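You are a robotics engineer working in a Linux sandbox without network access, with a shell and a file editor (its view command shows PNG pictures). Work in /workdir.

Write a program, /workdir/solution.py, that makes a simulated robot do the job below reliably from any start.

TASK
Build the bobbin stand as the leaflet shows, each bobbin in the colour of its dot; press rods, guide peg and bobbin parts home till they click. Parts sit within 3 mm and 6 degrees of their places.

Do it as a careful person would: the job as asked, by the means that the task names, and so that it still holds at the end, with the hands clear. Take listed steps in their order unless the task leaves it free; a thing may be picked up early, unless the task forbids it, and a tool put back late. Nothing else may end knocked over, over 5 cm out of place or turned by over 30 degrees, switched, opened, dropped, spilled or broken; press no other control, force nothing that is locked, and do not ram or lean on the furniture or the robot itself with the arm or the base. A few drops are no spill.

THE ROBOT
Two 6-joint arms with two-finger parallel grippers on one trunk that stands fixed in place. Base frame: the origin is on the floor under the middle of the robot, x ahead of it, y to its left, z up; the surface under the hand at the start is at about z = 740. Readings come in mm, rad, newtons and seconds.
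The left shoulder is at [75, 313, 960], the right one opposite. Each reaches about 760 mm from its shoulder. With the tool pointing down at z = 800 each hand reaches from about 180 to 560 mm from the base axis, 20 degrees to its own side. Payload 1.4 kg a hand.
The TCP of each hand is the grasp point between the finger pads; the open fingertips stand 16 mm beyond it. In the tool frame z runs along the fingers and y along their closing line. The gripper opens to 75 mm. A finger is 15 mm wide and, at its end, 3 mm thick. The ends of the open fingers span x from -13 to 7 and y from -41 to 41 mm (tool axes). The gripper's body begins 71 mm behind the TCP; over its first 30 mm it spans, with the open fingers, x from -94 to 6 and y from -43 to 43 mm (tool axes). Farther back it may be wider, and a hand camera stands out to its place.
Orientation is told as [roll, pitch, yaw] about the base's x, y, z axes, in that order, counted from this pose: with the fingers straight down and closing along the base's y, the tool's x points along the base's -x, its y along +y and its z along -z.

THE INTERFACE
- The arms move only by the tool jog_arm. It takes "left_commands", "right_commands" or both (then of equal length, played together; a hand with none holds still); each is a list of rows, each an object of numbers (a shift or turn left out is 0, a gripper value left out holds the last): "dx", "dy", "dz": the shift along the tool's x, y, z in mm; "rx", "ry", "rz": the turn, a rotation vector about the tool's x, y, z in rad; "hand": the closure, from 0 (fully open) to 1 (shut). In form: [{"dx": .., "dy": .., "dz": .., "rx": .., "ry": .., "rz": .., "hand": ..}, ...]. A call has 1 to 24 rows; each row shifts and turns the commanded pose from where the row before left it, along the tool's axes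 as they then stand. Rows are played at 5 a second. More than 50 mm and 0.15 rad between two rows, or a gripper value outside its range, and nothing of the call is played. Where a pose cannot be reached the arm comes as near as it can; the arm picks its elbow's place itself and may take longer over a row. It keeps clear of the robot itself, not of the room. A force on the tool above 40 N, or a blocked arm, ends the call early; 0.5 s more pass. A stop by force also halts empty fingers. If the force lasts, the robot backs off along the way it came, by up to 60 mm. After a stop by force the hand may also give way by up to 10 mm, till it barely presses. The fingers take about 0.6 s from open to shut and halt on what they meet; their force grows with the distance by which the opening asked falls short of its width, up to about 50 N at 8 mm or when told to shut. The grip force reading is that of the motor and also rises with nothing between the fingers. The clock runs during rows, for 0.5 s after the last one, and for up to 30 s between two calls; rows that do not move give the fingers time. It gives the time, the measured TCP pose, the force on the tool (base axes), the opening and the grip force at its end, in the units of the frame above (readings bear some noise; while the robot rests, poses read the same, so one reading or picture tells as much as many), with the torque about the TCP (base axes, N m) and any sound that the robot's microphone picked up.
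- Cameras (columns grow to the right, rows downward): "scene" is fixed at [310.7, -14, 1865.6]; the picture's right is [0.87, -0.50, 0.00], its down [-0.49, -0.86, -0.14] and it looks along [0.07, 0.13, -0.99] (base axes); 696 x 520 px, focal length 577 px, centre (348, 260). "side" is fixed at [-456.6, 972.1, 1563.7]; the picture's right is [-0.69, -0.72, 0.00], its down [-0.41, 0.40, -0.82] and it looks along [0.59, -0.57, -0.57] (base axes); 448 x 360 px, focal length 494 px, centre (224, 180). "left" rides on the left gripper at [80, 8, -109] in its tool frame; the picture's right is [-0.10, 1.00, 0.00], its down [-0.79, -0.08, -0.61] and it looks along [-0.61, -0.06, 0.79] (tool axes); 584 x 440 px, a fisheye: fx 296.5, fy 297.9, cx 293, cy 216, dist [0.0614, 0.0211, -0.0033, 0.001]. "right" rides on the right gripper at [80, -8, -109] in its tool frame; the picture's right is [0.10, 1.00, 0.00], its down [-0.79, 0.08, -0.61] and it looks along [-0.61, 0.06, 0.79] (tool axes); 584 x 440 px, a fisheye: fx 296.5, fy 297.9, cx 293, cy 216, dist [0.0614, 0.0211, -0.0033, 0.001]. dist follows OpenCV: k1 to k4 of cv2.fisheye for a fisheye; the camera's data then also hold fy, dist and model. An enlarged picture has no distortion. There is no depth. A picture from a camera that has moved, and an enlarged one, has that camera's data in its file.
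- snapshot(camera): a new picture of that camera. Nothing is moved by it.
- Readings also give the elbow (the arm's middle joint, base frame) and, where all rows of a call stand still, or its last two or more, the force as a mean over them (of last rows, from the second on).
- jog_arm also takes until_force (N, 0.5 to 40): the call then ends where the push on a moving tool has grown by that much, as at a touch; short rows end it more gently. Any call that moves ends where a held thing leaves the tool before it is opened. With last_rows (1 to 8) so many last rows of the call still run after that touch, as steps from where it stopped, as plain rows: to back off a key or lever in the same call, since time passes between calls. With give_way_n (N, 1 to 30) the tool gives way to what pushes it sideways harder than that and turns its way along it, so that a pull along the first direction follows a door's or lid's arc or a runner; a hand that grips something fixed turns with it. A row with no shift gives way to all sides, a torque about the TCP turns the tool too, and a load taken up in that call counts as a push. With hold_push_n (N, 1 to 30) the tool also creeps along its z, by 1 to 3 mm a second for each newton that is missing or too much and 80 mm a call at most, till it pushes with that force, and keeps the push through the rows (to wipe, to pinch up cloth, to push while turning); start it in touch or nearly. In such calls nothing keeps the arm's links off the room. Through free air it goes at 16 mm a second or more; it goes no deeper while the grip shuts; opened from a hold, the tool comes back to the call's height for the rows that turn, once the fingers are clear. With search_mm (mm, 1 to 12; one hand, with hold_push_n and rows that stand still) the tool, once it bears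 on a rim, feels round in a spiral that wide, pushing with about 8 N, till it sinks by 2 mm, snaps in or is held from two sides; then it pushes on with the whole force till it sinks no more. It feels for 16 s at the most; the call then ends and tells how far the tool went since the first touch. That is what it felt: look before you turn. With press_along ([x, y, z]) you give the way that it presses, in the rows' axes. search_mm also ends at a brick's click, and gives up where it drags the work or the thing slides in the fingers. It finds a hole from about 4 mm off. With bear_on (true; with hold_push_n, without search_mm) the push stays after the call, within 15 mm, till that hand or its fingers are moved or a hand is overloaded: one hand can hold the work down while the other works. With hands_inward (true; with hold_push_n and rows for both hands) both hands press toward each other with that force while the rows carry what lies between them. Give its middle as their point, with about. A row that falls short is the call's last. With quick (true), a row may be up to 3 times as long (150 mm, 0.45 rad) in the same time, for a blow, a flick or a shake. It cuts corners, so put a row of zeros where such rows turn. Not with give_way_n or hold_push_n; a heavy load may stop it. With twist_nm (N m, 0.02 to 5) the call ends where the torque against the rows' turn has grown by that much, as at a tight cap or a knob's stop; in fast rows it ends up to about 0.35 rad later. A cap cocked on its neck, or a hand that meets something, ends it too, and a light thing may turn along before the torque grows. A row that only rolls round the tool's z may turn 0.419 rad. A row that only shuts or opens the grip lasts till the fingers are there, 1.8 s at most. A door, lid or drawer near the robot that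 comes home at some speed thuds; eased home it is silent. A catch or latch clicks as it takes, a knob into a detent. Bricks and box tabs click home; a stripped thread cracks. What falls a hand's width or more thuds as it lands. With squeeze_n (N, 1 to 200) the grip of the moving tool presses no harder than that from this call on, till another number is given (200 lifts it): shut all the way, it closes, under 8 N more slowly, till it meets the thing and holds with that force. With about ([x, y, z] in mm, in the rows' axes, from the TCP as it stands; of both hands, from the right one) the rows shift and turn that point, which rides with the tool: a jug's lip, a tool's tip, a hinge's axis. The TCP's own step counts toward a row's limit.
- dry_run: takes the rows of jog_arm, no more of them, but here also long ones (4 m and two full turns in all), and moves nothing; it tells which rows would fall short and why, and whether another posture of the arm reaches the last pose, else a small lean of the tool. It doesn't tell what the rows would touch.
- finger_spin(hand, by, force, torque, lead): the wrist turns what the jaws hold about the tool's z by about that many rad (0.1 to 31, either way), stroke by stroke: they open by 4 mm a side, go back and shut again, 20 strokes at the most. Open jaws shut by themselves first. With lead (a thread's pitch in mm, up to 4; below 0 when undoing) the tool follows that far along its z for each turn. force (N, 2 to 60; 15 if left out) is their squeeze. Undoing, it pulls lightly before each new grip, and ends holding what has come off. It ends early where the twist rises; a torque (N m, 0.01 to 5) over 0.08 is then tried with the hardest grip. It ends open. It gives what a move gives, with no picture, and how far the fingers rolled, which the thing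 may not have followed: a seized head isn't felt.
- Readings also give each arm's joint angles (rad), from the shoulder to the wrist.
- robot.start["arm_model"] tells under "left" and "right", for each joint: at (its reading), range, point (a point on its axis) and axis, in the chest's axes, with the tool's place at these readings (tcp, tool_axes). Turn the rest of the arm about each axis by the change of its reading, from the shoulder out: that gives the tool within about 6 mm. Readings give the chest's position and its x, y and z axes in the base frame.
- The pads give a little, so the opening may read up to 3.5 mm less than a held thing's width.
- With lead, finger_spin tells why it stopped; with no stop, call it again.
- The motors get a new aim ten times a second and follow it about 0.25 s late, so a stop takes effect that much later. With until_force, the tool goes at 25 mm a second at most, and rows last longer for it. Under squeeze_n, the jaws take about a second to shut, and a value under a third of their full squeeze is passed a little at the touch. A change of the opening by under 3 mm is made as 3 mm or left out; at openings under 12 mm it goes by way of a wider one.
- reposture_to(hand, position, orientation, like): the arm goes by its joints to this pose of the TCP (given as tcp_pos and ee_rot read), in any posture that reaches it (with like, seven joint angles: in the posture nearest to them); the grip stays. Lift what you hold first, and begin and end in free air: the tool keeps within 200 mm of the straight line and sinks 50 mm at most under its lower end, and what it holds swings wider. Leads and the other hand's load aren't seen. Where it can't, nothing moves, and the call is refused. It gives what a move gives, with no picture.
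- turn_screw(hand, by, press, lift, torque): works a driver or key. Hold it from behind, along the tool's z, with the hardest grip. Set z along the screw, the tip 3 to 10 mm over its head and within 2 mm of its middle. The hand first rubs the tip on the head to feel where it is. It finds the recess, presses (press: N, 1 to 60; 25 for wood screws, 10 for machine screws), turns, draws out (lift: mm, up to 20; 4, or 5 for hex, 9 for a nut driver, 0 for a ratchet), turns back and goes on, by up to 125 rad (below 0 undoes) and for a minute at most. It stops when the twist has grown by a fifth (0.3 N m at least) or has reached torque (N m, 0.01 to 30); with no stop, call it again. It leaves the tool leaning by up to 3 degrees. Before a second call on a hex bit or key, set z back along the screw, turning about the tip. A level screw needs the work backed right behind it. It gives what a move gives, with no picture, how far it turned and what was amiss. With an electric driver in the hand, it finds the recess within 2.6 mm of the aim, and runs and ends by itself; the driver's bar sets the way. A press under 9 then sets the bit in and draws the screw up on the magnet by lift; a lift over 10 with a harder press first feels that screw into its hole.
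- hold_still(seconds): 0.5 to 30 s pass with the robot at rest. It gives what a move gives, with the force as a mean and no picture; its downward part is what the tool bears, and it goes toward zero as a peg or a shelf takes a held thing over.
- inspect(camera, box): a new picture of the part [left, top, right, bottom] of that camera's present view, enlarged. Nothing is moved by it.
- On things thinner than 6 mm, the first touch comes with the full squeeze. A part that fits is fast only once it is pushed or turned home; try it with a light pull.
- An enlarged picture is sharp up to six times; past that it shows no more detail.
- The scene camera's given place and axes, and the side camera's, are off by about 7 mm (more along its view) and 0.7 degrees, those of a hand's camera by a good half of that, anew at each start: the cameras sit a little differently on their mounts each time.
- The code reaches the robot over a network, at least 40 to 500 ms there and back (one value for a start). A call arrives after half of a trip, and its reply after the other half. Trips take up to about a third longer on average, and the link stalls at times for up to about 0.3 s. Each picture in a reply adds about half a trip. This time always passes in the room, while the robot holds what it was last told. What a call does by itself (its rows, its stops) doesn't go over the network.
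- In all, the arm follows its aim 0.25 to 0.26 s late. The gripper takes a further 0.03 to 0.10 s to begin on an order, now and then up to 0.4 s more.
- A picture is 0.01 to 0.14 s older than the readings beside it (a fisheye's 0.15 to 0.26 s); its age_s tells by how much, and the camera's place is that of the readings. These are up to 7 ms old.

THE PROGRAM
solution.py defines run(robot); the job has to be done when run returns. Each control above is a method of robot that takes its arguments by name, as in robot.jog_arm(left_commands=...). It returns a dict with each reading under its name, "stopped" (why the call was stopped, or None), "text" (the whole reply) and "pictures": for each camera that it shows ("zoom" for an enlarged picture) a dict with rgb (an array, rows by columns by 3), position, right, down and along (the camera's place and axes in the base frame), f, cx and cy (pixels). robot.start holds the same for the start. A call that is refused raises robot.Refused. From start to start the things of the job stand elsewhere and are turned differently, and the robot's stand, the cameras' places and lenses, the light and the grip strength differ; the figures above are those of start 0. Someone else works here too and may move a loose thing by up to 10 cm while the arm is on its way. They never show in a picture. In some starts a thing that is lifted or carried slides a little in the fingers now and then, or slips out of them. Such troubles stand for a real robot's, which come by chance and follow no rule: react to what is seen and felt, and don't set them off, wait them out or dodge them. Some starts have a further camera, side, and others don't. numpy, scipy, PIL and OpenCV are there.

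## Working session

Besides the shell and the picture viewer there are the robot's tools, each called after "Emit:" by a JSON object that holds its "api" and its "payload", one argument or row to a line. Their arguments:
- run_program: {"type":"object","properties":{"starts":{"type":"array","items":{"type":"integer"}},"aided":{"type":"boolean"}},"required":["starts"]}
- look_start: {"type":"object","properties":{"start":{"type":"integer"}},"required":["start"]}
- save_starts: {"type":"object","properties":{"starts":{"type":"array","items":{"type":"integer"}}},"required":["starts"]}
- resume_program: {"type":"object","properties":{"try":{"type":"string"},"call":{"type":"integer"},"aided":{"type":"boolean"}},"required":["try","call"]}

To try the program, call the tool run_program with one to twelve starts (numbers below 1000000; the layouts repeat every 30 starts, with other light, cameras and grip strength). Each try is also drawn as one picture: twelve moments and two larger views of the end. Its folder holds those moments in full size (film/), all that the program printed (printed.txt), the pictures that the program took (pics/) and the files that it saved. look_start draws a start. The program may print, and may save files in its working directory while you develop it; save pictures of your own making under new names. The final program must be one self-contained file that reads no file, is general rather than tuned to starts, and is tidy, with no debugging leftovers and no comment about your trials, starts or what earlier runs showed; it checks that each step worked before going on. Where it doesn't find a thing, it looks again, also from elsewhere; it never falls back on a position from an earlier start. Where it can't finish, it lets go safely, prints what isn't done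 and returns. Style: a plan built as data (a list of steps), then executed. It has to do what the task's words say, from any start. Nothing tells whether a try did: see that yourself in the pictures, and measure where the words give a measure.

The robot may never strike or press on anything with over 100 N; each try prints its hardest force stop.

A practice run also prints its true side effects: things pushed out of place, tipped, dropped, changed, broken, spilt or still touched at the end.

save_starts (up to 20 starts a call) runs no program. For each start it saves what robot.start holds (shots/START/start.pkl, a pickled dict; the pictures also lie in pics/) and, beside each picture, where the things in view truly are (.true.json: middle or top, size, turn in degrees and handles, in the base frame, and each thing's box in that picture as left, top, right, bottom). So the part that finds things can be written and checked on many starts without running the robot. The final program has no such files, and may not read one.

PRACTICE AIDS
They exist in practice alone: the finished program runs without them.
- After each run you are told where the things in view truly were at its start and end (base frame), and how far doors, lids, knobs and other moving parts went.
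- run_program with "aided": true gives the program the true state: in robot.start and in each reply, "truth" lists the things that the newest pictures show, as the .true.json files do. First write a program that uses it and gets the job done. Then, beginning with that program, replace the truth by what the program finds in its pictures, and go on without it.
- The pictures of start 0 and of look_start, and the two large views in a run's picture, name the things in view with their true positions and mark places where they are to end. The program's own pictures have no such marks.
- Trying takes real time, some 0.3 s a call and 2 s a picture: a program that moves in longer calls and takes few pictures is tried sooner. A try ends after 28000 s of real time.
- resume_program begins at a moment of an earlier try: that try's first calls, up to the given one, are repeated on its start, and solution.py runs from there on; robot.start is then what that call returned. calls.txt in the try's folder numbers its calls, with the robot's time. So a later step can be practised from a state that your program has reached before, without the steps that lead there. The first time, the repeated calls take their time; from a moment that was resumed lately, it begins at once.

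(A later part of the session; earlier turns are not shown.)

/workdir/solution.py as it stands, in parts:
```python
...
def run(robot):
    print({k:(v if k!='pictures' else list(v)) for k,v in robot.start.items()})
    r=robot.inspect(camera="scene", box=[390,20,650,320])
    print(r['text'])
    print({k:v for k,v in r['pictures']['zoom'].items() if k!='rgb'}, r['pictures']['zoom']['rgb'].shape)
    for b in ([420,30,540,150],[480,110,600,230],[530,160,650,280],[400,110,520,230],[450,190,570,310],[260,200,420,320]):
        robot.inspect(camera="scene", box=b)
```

View /workdir/runs/002_start0/pics/001_zoom.png

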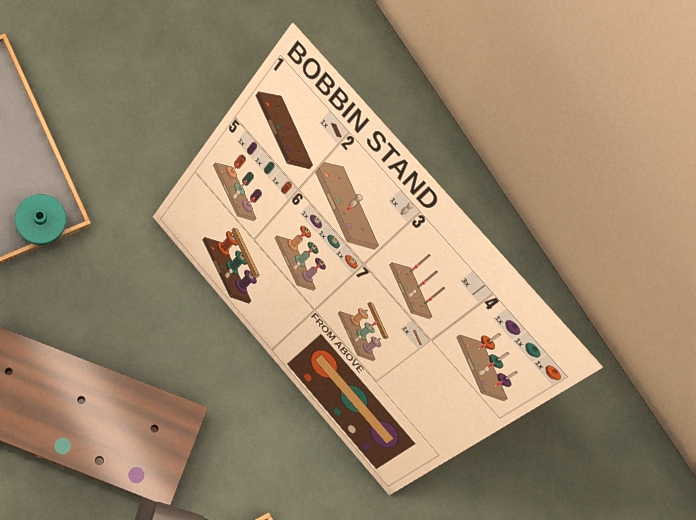

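View /workdir/runs/002_start0/pics/002_zoom.png

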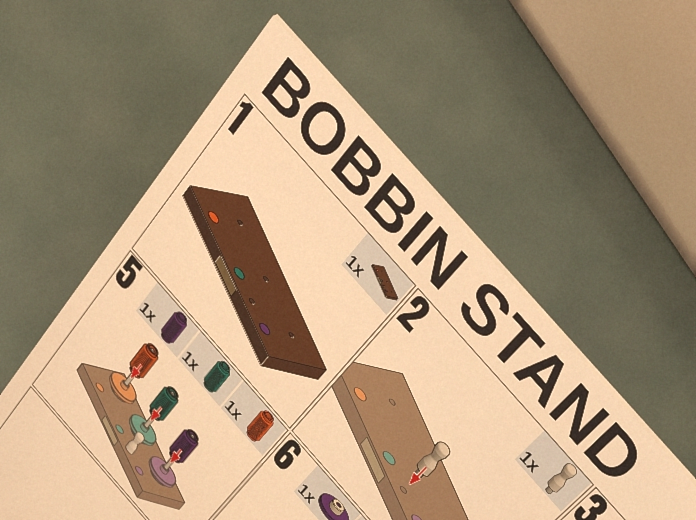

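View /workdir/runs/002_start0/pics/003_zoom.png

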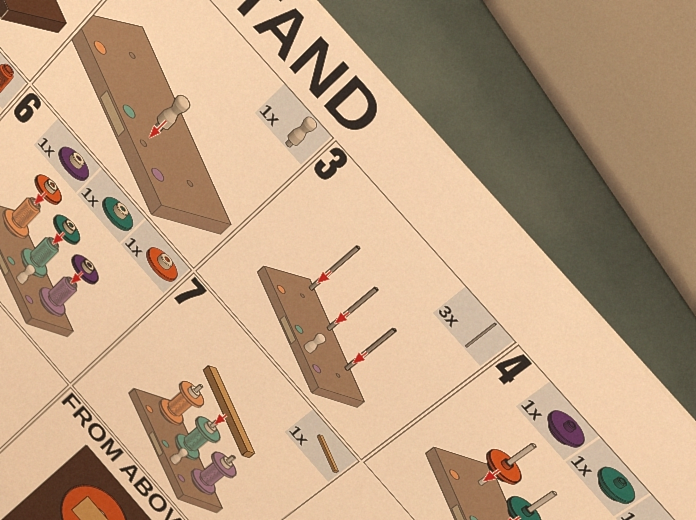

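View /workdir/runs/002_start0/pics/004_zoom.png

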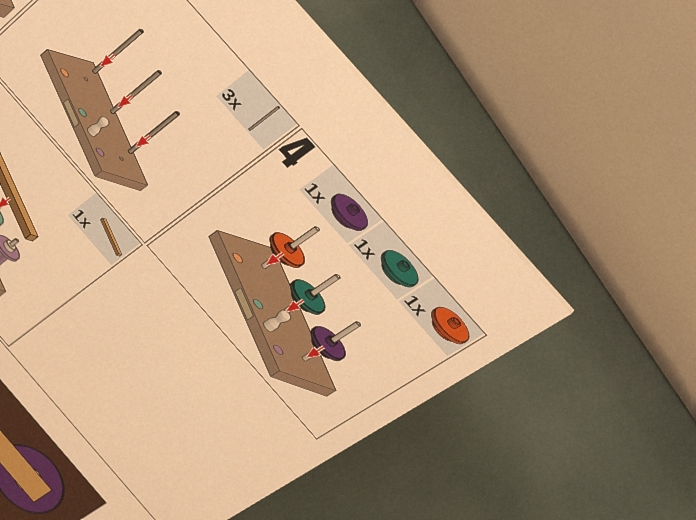

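View /workdir/runs/002_start0/pics/005_zoom.png

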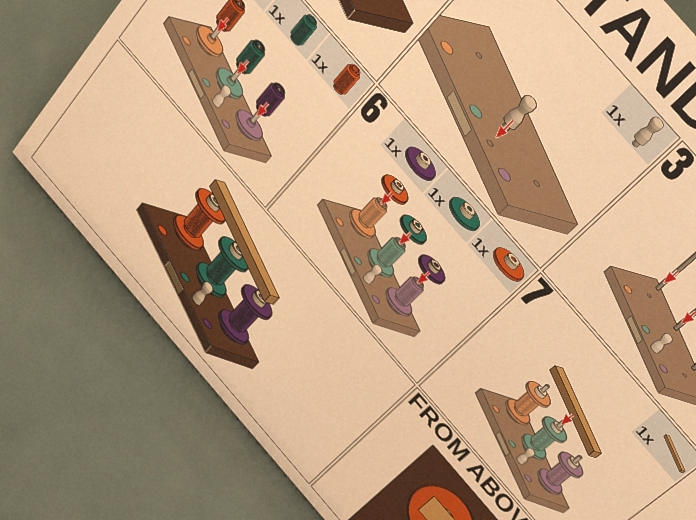

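View /workdir/runs/002_start0/pics/006_zoom.png

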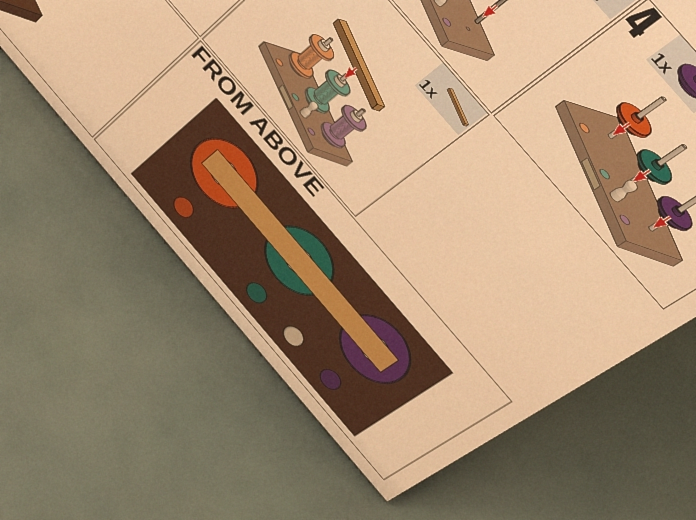

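View /workdir/runs/002_start0/pics/007_zoom.png

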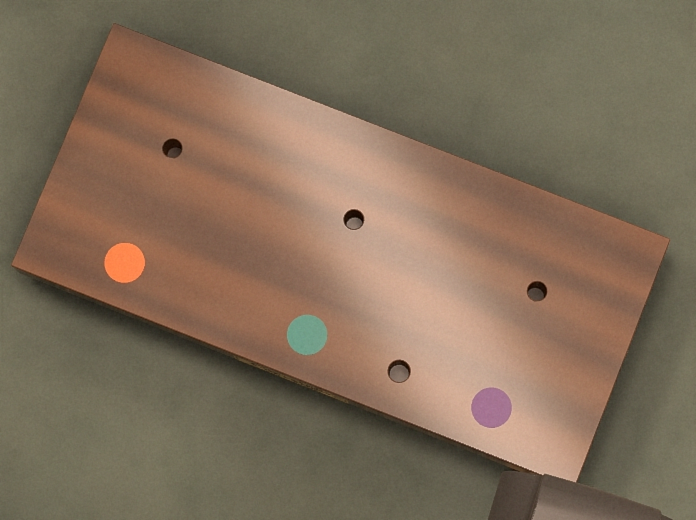

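View /workdir/runs/002_start0/film.png

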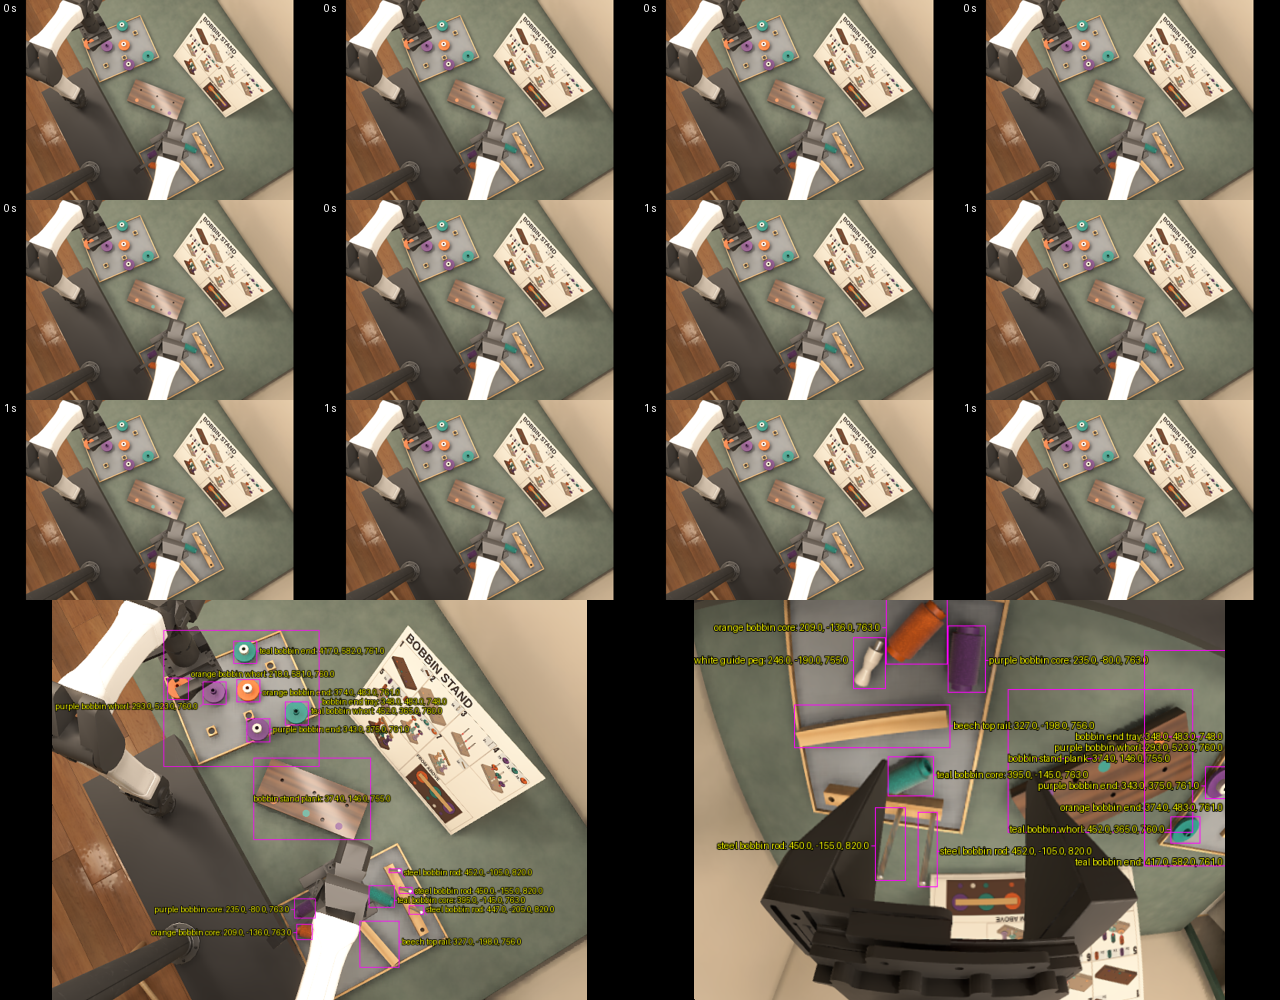

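```bash
cd /workdir; cat > mont.py <<'EOF'
import pickle, numpy as np, cv2, sys, json
def load(s): return pickle.load(open(f'shots/{s}/start.pkl','rb'))
if __name__=='__main__':
    for g in range(0,20,6):
        ims=[]
        for s in range(g,min(g+6,20)):
            d=load(s); im=d['pictures']['scene']['rgb'].copy()
            cv2.putText(im,str(s),(10,30),0,1,(255,255,0),2)
            ims.append(im)
        while len(ims)<6: ims.append(np.zeros_like(ims[0]))
        M=np.vstack([np.hstack(ims[i:i+2]) for i in (0,2,4)])
        cv2.imwrite(f'pics/m_{g}.png',M[...,::-1])
    for s in range(20):
        d=load(s)
        print(s, list(d['pictures']), d['left_tcp_pos'], d['right_tcp_pos'], d['chest position'], d['pictures']['scene']['position'], d['pictures']['scene']['f'],d['pictures']['scene']['rgb'].shape)
        T={}
        for c in d['pictures']:
            for t in json.load(open(f'shots/{s}/pics/000_{c}.true.json'))['things']:
                T[(t['name'],tuple(t['centre']))]=t
        for k,t in sorted(T.items()):
            if s<4 or 'plank' in t['name']: print('    ',t['name'],t['centre'],t['size'],t['yaw'],t['tilt'],t['foot_top_z'])
EOF
python3 mont.py
```

```text
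0 ['scene', 'right', 'left', 'side'] [235.8, 489.6, 968.7] [264.2, -69.0, 969.2] [0.1, 0.1, 960.2] [ 310.7  -14.  1865.6] 577.4 (520, 696, 3)
     beech top rail [327.0, -198.0, 756.0] [210.0, 22.0, 20.0] -79.0 0 [746.0, 766.0]
     bobbin end tray [348.0, 483.0, 748.0] [260.0, 340.0, 17.0] -97.0 0 [740.0, 757.0]
     bobbin stand plank [374.0, 146.0, 755.0] [270.0, 120.0, 30.0] -52.0 0 [740.0, 770.0]
     orange bobbin core [209.0, -136.0, 763.0] [33.0, 33.0, 70.0] -130.0 90 [739.0, 786.0]
     orange bobbin end [374.0, 483.0, 761.0] [60.0, 60.0, 30.0] -168.0 0 [746.0, 776.0]
     orange bobbin whorl [218.0, 581.0, 760.0] [60.0, 60.0, 28.0] -97.0 0 [746.0, 774.0]
     purple bobbin core [235.0, -80.0, 763.0] [33.0, 33.0, 70.0] -91.0 90 [744.0, 781.0]
     purple bobbin end [343.0, 375.0, 761.0] [60.0, 60.0, 30.0] -180.0 0 [746.0, 776.0]
     purple bobbin whorl [293.0, 523.0, 760.0] [60.0, 60.0, 28.0] 179.0 0 [746.0, 774.0]
     steel bobbin rod [447.0, -205.0, 820.0] [8.0, 8.0, 148.0] -93.0 0 [746.0, 894.0]
     steel bobbin rod [450.0, -155.0, 820.0] [8.0, 8.0, 148.0] -93.0 0 [746.0, 894.0]
     steel bobbin rod [452.0, -105.0, 820.0] [8.0, 8.0, 148.0] -93.0 0 [746.0, 894.0]
     teal bobbin core [395.0, -145.0, 763.0] [33.0, 33.0, 70.0] -146.0 90 [740.0, 785.0]
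     teal bobbin end [417.0, 582.0, 761.0] [60.0, 60.0, 30.0] -177.0 0 [746.0, 776.0]
     teal bobbin whorl [452.0, 365.0, 760.0] [60.0, 60.0, 28.0] 131.0 0 [746.0, 774.0]
     white guide peg [246.0, -190.0, 755.0] [18.0, 18.0, 60.0] -118.0 90 [745.0, 765.0]
1 ['scene', 'right', 'left', 'side'] [276.8, 441.0, 966.5] [325.7, -223.2, 1009.2] [0.1, -0.0, 960.0] [ 115.7  150.7 1819.8] 677.9 (520, 696, 3)
     beech top rail [423.0, -306.0, 756.0] [210.0, 22.0, 20.0] -82.0 0 [746.0, 766.0]
     bobbin end tray [399.0, 340.0, 748.0] [260.0, 340.0, 17.0] -83.0 0 [740.0, 757.0]
     bobbin stand plank [396.0, 42.0, 755.0] [270.0, 120.0, 30.0] -10.0 0 [740.0, 770.0]
     orange bobbin core [277.0, -320.0, 763.0] [33.0, 33.0, 70.0] 5.0 90 [742.0, 783.0]
     orange bobbin end [537.0, 468.0, 761.0] [60.0, 60.0, 30.0] 154.0 0 [746.0, 776.0]
     orange bobbin whorl [259.0, 385.0, 760.0] [60.0, 60.0, 28.0] 134.0 0 [746.0, 774.0]
     purple bobbin core [260.0, -239.0, 762.0] [33.0, 33.0, 70.0] 23.0 90 [741.0, 784.0]
     purple bobbin end [379.0, 282.0, 761.0] [60.0, 60.0, 30.0] -173.0 3 [745.0, 778.0]
     purple bobbin whorl [392.0, 418.0, 760.0] [60.0, 60.0, 28.0] 74.0 0 [746.0, 774.0]
     steel bobbin rod [506.0, -213.0, 820.0] [8.0, 8.0, 148.0] -82.0 0 [746.0, 894.0]
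     steel bobbin rod [513.0, -263.0, 820.0] [8.0, 8.0, 148.0] -82.0 0 [746.0, 894.0]
     steel bobbin rod [520.0, -312.0, 820.0] [8.0, 8.0, 148.0] -82.0 0 [746.0, 894.0]
     teal bobbin core [368.0, -266.0, 763.0] [33.0, 33.0, 70.0] 106.0 90 [741.0, 784.0]
     teal bobbin end [502.0, 378.0, 761.0] [60.0, 60.0, 30.0] -83.0 4 [744.0, 778.0]
     teal bobbin whorl [469.0, 257.0, 760.0] [60.0, 60.0, 28.0] -60.0 0 [746.0, 774.0]
     white guide peg [456.0, -302.0, 755.0] [18.0, 18.0, 60.0] 153.0 90 [745.0, 765.0]
2 ['scene', 'right', 'left', 'side'] [249.4, 476.5, 968.6] [274.3, -450.0, 968.5] [-0.1, -0.0, 960.0] [ 184.2 -187.8 1855.8] 432.5 (520, 696, 3)
     beech top rail [397.0, -233.0, 756.0] [210.0, 22.0, 20.0] 86.0 0 [746.0, 766.0]
     bobbin end tray [390.0, 442.0, 748.0] [260.0, 340.0, 17.0] -89.0 0 [740.0, 757.0]
     bobbin stand plank [440.0, 106.0, 755.0] [270.0, 120.0, 30.0] 113.0 0 [740.0, 770.0]
     orange bobbin core [313.0, -162.0, 763.0] [33.0, 33.0, 70.0] -31.0 90 [740.0, 785.0]
     orange bobbin end [259.0, 353.0, 761.0] [60.0, 60.0, 30.0] -67.0 2 [745.0, 778.0]
     orange bobbin whorl [258.0, 510.0, 760.0] [60.0, 60.0, 28.0] -171.0 0 [746.0, 774.0]
     purple bobbin core [270.0, -130.0, 763.0] [33.0, 33.0, 70.0] 5.0 90 [743.0, 782.0]
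     purple bobbin end [406.0, 344.0, 761.0] [60.0, 60.0, 30.0] -78.0 2 [745.0, 777.0]
     purple bobbin whorl [408.0, 543.0, 760.0] [60.0, 60.0, 28.0] -91.0 0 [746.0, 774.0]
     steel bobbin rod [507.0, -236.0, 820.0] [8.0, 8.0, 148.0] -91.0 0 [746.0, 894.0]
     steel bobbin rod [508.0, -186.0, 820.0] [8.0, 8.0, 148.0] -91.0 0 [746.0, 894.0]
     steel bobbin rod [509.0, -136.0, 820.0] [8.0, 8.0, 148.0] -91.0 0 [746.0, 894.0]
     teal bobbin core [263.0, -258.0, 763.0] [33.0, 33.0, 70.0] -121.0 90 [741.0, 784.0]
     teal bobbin end [407.0, 450.0, 761.0] [60.0, 60.0, 30.0] -32.0 0 [746.0, 776.0]
     teal bobbin whorl [496.0, 384.0, 760.0] [60.0, 60.0, 28.0] -89.0 0 [746.0, 774.0]
     white guide peg [423.0, -88.0, 761.0] [18.0, 18.0, 60.0] -111.0 103 [742.0, 780.0]
3 ['scene', 'right', 'left', 'side'] [320.0, 95.8, 969.7] [323.8, -225.9, 969.3] [0.0, -0.1, 960.1] [ 726.4 -306.1 2175.1] 681.2 (520, 696, 3)
     beech top rail [417.0, -362.0, 756.0] [210.0, 22.0, 20.0] -89.0 0 [746.0, 766.0]
     bobbin core tray [392.0, -362.0, 755.0] [260.0, 340.0, 30.0] -89.0 0 [740.0, 770.0]
     bobbin stand plank [463.0, -22.0, 755.0] [270.0, 120.0, 30.0] 120.0 0 [740.0, 770.0]
     orange bobbin core [462.0, -448.0, 763.0] [33.0, 33.0, 70.0] -135.0 90 [741.0, 784.0]
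     orange bobbin end [290.0, 262.0, 761.0] [60.0, 60.0, 30.0] 80.0 3 [744.0, 778.0]
     orange bobbin whorl [239.0, 359.0, 760.0] [60.0, 60.0, 28.0] 159.0 0 [746.0, 774.0]
     purple bobbin core [324.0, -321.0, 763.0] [33.0, 33.0, 70.0] -78.0 90 [740.0, 785.0]
     purple bobbin end [373.0, 272.0, 762.0] [60.0, 60.0, 30.0] -99.0 0 [747.0, 777.0]
     purple bobbin whorl [388.0, 432.0, 760.0] [60.0, 60.0, 28.0] -159.0 0 [746.0, 774.0]
     steel bobbin rod [510.0, -280.0, 820.0] [8.0, 8.0, 148.0] -89.0 0 [746.0, 894.0]
     steel bobbin rod [511.0, -330.0, 820.0] [8.0, 8.0, 148.0] -89.0 0 [746.0, 894.0]
     steel bobbin rod [512.0, -380.0, 820.0] [8.0, 8.0, 148.0] -89.0 0 [746.0, 894.0]
     teal bobbin core [303.0, -369.0, 763.0] [33.0, 33.0, 70.0] 54.0 90 [740.0, 785.0]
     teal bobbin end [466.0, 358.0, 761.0] [60.0, 60.0, 30.0] -14.0 3 [745.0, 778.0]
     teal bobbin whorl [449.0, 239.0, 760.0] [60.0, 60.0, 28.0] -10.0 0 [746.0, 774.0]
     white guide peg [238.0, -467.0, 758.0] [18.0, 18.0, 60.0] -27.0 80 [744.0, 772.0]
4 ['scene', 'right', 'left', 'side'] [271.2, 447.3, 968.4] [251.8, -477.2, 1012.1] [0.1, -0.1, 960.1] [ 195.8 -225.4 1840.4] 496.5 (520, 696, 3)
     bobbin stand plank [472.0, 69.0, 755.0] [270.0, 120.0, 30.0] -16.0 0 [740.0, 770.0]
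5 ['scene', 'right', 'left', 'side'] [302.4, 139.6, 1018.1] [266.8, -458.3, 966.9] [-0.0, -0.1, 959.9] [ 299.1  369.3 1853.7] 477.5 (520, 696, 3)
     bobbin stand plank [457.0, 60.0, 755.0] [270.0, 120.0, 30.0] 7.0 0 [740.0, 770.0]
6 ['scene', 'right', 'left', 'side'] [252.6, 477.6, 968.1] [269.7, -448.6, 966.6] [-0.0, 0.1, 960.0] [ 217.9 -255.1 1833. ] 481.8 (520, 696, 3)
     bobbin stand plank [455.0, 113.0, 755.0] [270.0, 120.0, 30.0] -125.0 0 [740.0, 770.0]
7 ['scene', 'right', 'left', 'side'] [305.2, 133.2, 968.7] [252.3, -477.0, 1000.2] [0.0, -0.0, 960.1] [ 109.3  308.7 2197.8] 618.9 (520, 696, 3)
     bobbin stand plank [437.0, 82.0, 755.0] [270.0, 120.0, 30.0] 147.0 0 [740.0, 770.0]
8 ['scene', 'right', 'left', 'side'] [320.9, 94.9, 969.7] [313.3, -114.5, 969.0] [-0.1, 0.0, 960.0] [ 698.3 -162.  1816.6] 565.3 (520, 696, 3)
     bobbin stand plank [403.0, 78.0, 755.0] [270.0, 120.0, 30.0] -50.0 0 [740.0, 770.0]
9 ['scene', 'right', 'left', 'side'] [313.4, 114.4, 991.3] [238.9, -486.5, 1001.9] [0.1, 0.1, 960.0] [ -15.7  265.7 2183.2] 698.1 (520, 696, 3)
     bobbin stand plank [423.0, -10.0, 755.0] [270.0, 120.0, 30.0] -3.0 0 [740.0, 770.0]
10 ['scene', 'right', 'left', 'side'] [312.4, 114.7, 969.4] [250.2, -475.9, 967.9] [-0.0, -0.0, 959.9] [ -15.   260.3 2145.2] 714.3 (520, 696, 3)
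     bobbin stand plank [392.0, 65.0, 755.0] [270.0, 120.0, 30.0] -22.0 0 [740.0, 770.0]
11 ['scene', 'right', 'left', 'side'] [244.1, 483.7, 1000.6] [263.7, -68.5, 1016.8] [-0.0, 0.0, 960.0] [ 450.9   -5.1 1861.4] 501.3 (520, 696, 3)
     bobbin stand plank [512.0, 140.0, 755.0] [270.0, 120.0, 30.0] 17.0 0 [740.0, 770.0]
12 ['scene', 'right', 'left', 'side'] [307.5, 125.3, 969.0] [266.6, -455.6, 966.5] [0.1, -0.0, 960.0] [ 754.7   31.  2227.1] 714.3 (520, 696, 3)
     bobbin stand plank [388.0, 120.0, 755.0] [270.0, 120.0, 30.0] 142.0 0 [740.0, 770.0]
13 ['scene', 'right', 'left', 'side'] [300.4, 147.1, 969.5] [268.2, -455.5, 966.7] [-0.0, 0.0, 960.0] [ 140.7  104.2 1898.6] 529.0 (520, 696, 3)
     bobbin stand plank [446.0, 77.0, 755.0] [270.0, 120.0, 30.0] -178.0 0 [740.0, 770.0]
14 ['scene', 'right', 'left', 'side'] [260.7, 467.0, 967.3] [313.8, -114.6, 969.2] [-0.0, -0.0, 960.1] [ 223.   -12.5 1862.9] 659.1 (520, 696, 3)
     bobbin stand plank [407.0, 135.0, 755.0] [270.0, 120.0, 30.0] -24.0 0 [740.0, 770.0]
15 ['scene', 'right', 'left', 'side'] [277.1, 444.2, 967.6] [245.1, -481.6, 967.8] [-0.2, 0.1, 960.0] [ 234.5  -95.2 1892.2] 629.9 (520, 696, 3)
     bobbin stand plank [481.0, 59.0, 755.0] [270.0, 120.0, 30.0] -38.0 0 [740.0, 770.0]
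16 ['scene', 'right', 'left', 'side'] [295.7, 154.7, 969.3] [270.2, -454.2, 987.4] [-0.1, -0.0, 960.0] [ 131.4   19.1 1891.6] 524.2 (520, 696, 3)
     bobbin stand plank [430.0, 83.0, 755.0] [270.0, 120.0, 30.0] -17.0 0 [740.0, 770.0]
17 ['scene', 'right', 'left', 'side'] [272.6, 20.4, 969.6] [209.4, -514.5, 968.3] [-0.1, 0.0, 960.0] [  74.4 -243.6 2176.4] 714.3 (520, 696, 3)
     bobbin stand plank [488.0, -75.0, 755.0] [270.0, 120.0, 30.0] 50.0 0 [740.0, 770.0]
18 ['scene', 'right', 'left', 'side'] [263.5, 68.8, 969.5] [333.9, -298.8, 999.9] [-0.1, -0.0, 959.9] [ 583.6    9.  1843.9] 626.5 (520, 696, 3)
     bobbin stand plank [314.0, -2.0, 755.0] [270.0, 120.0, 30.0] -67.0 0 [740.0, 770.0]
19 ['scene', 'right', 'left', 'side'] [260.7, 462.5, 967.3] [301.0, -142.1, 1004.0] [0.2, -0.1, 959.9] [ 192.9 -204.3 2147.3] 714.3 (520, 696, 3)
     bobbin stand plank [530.0, 104.0, 755.0] [270.0, 120.0, 30.0] -73.0 0 [740.0, 770.0]
```

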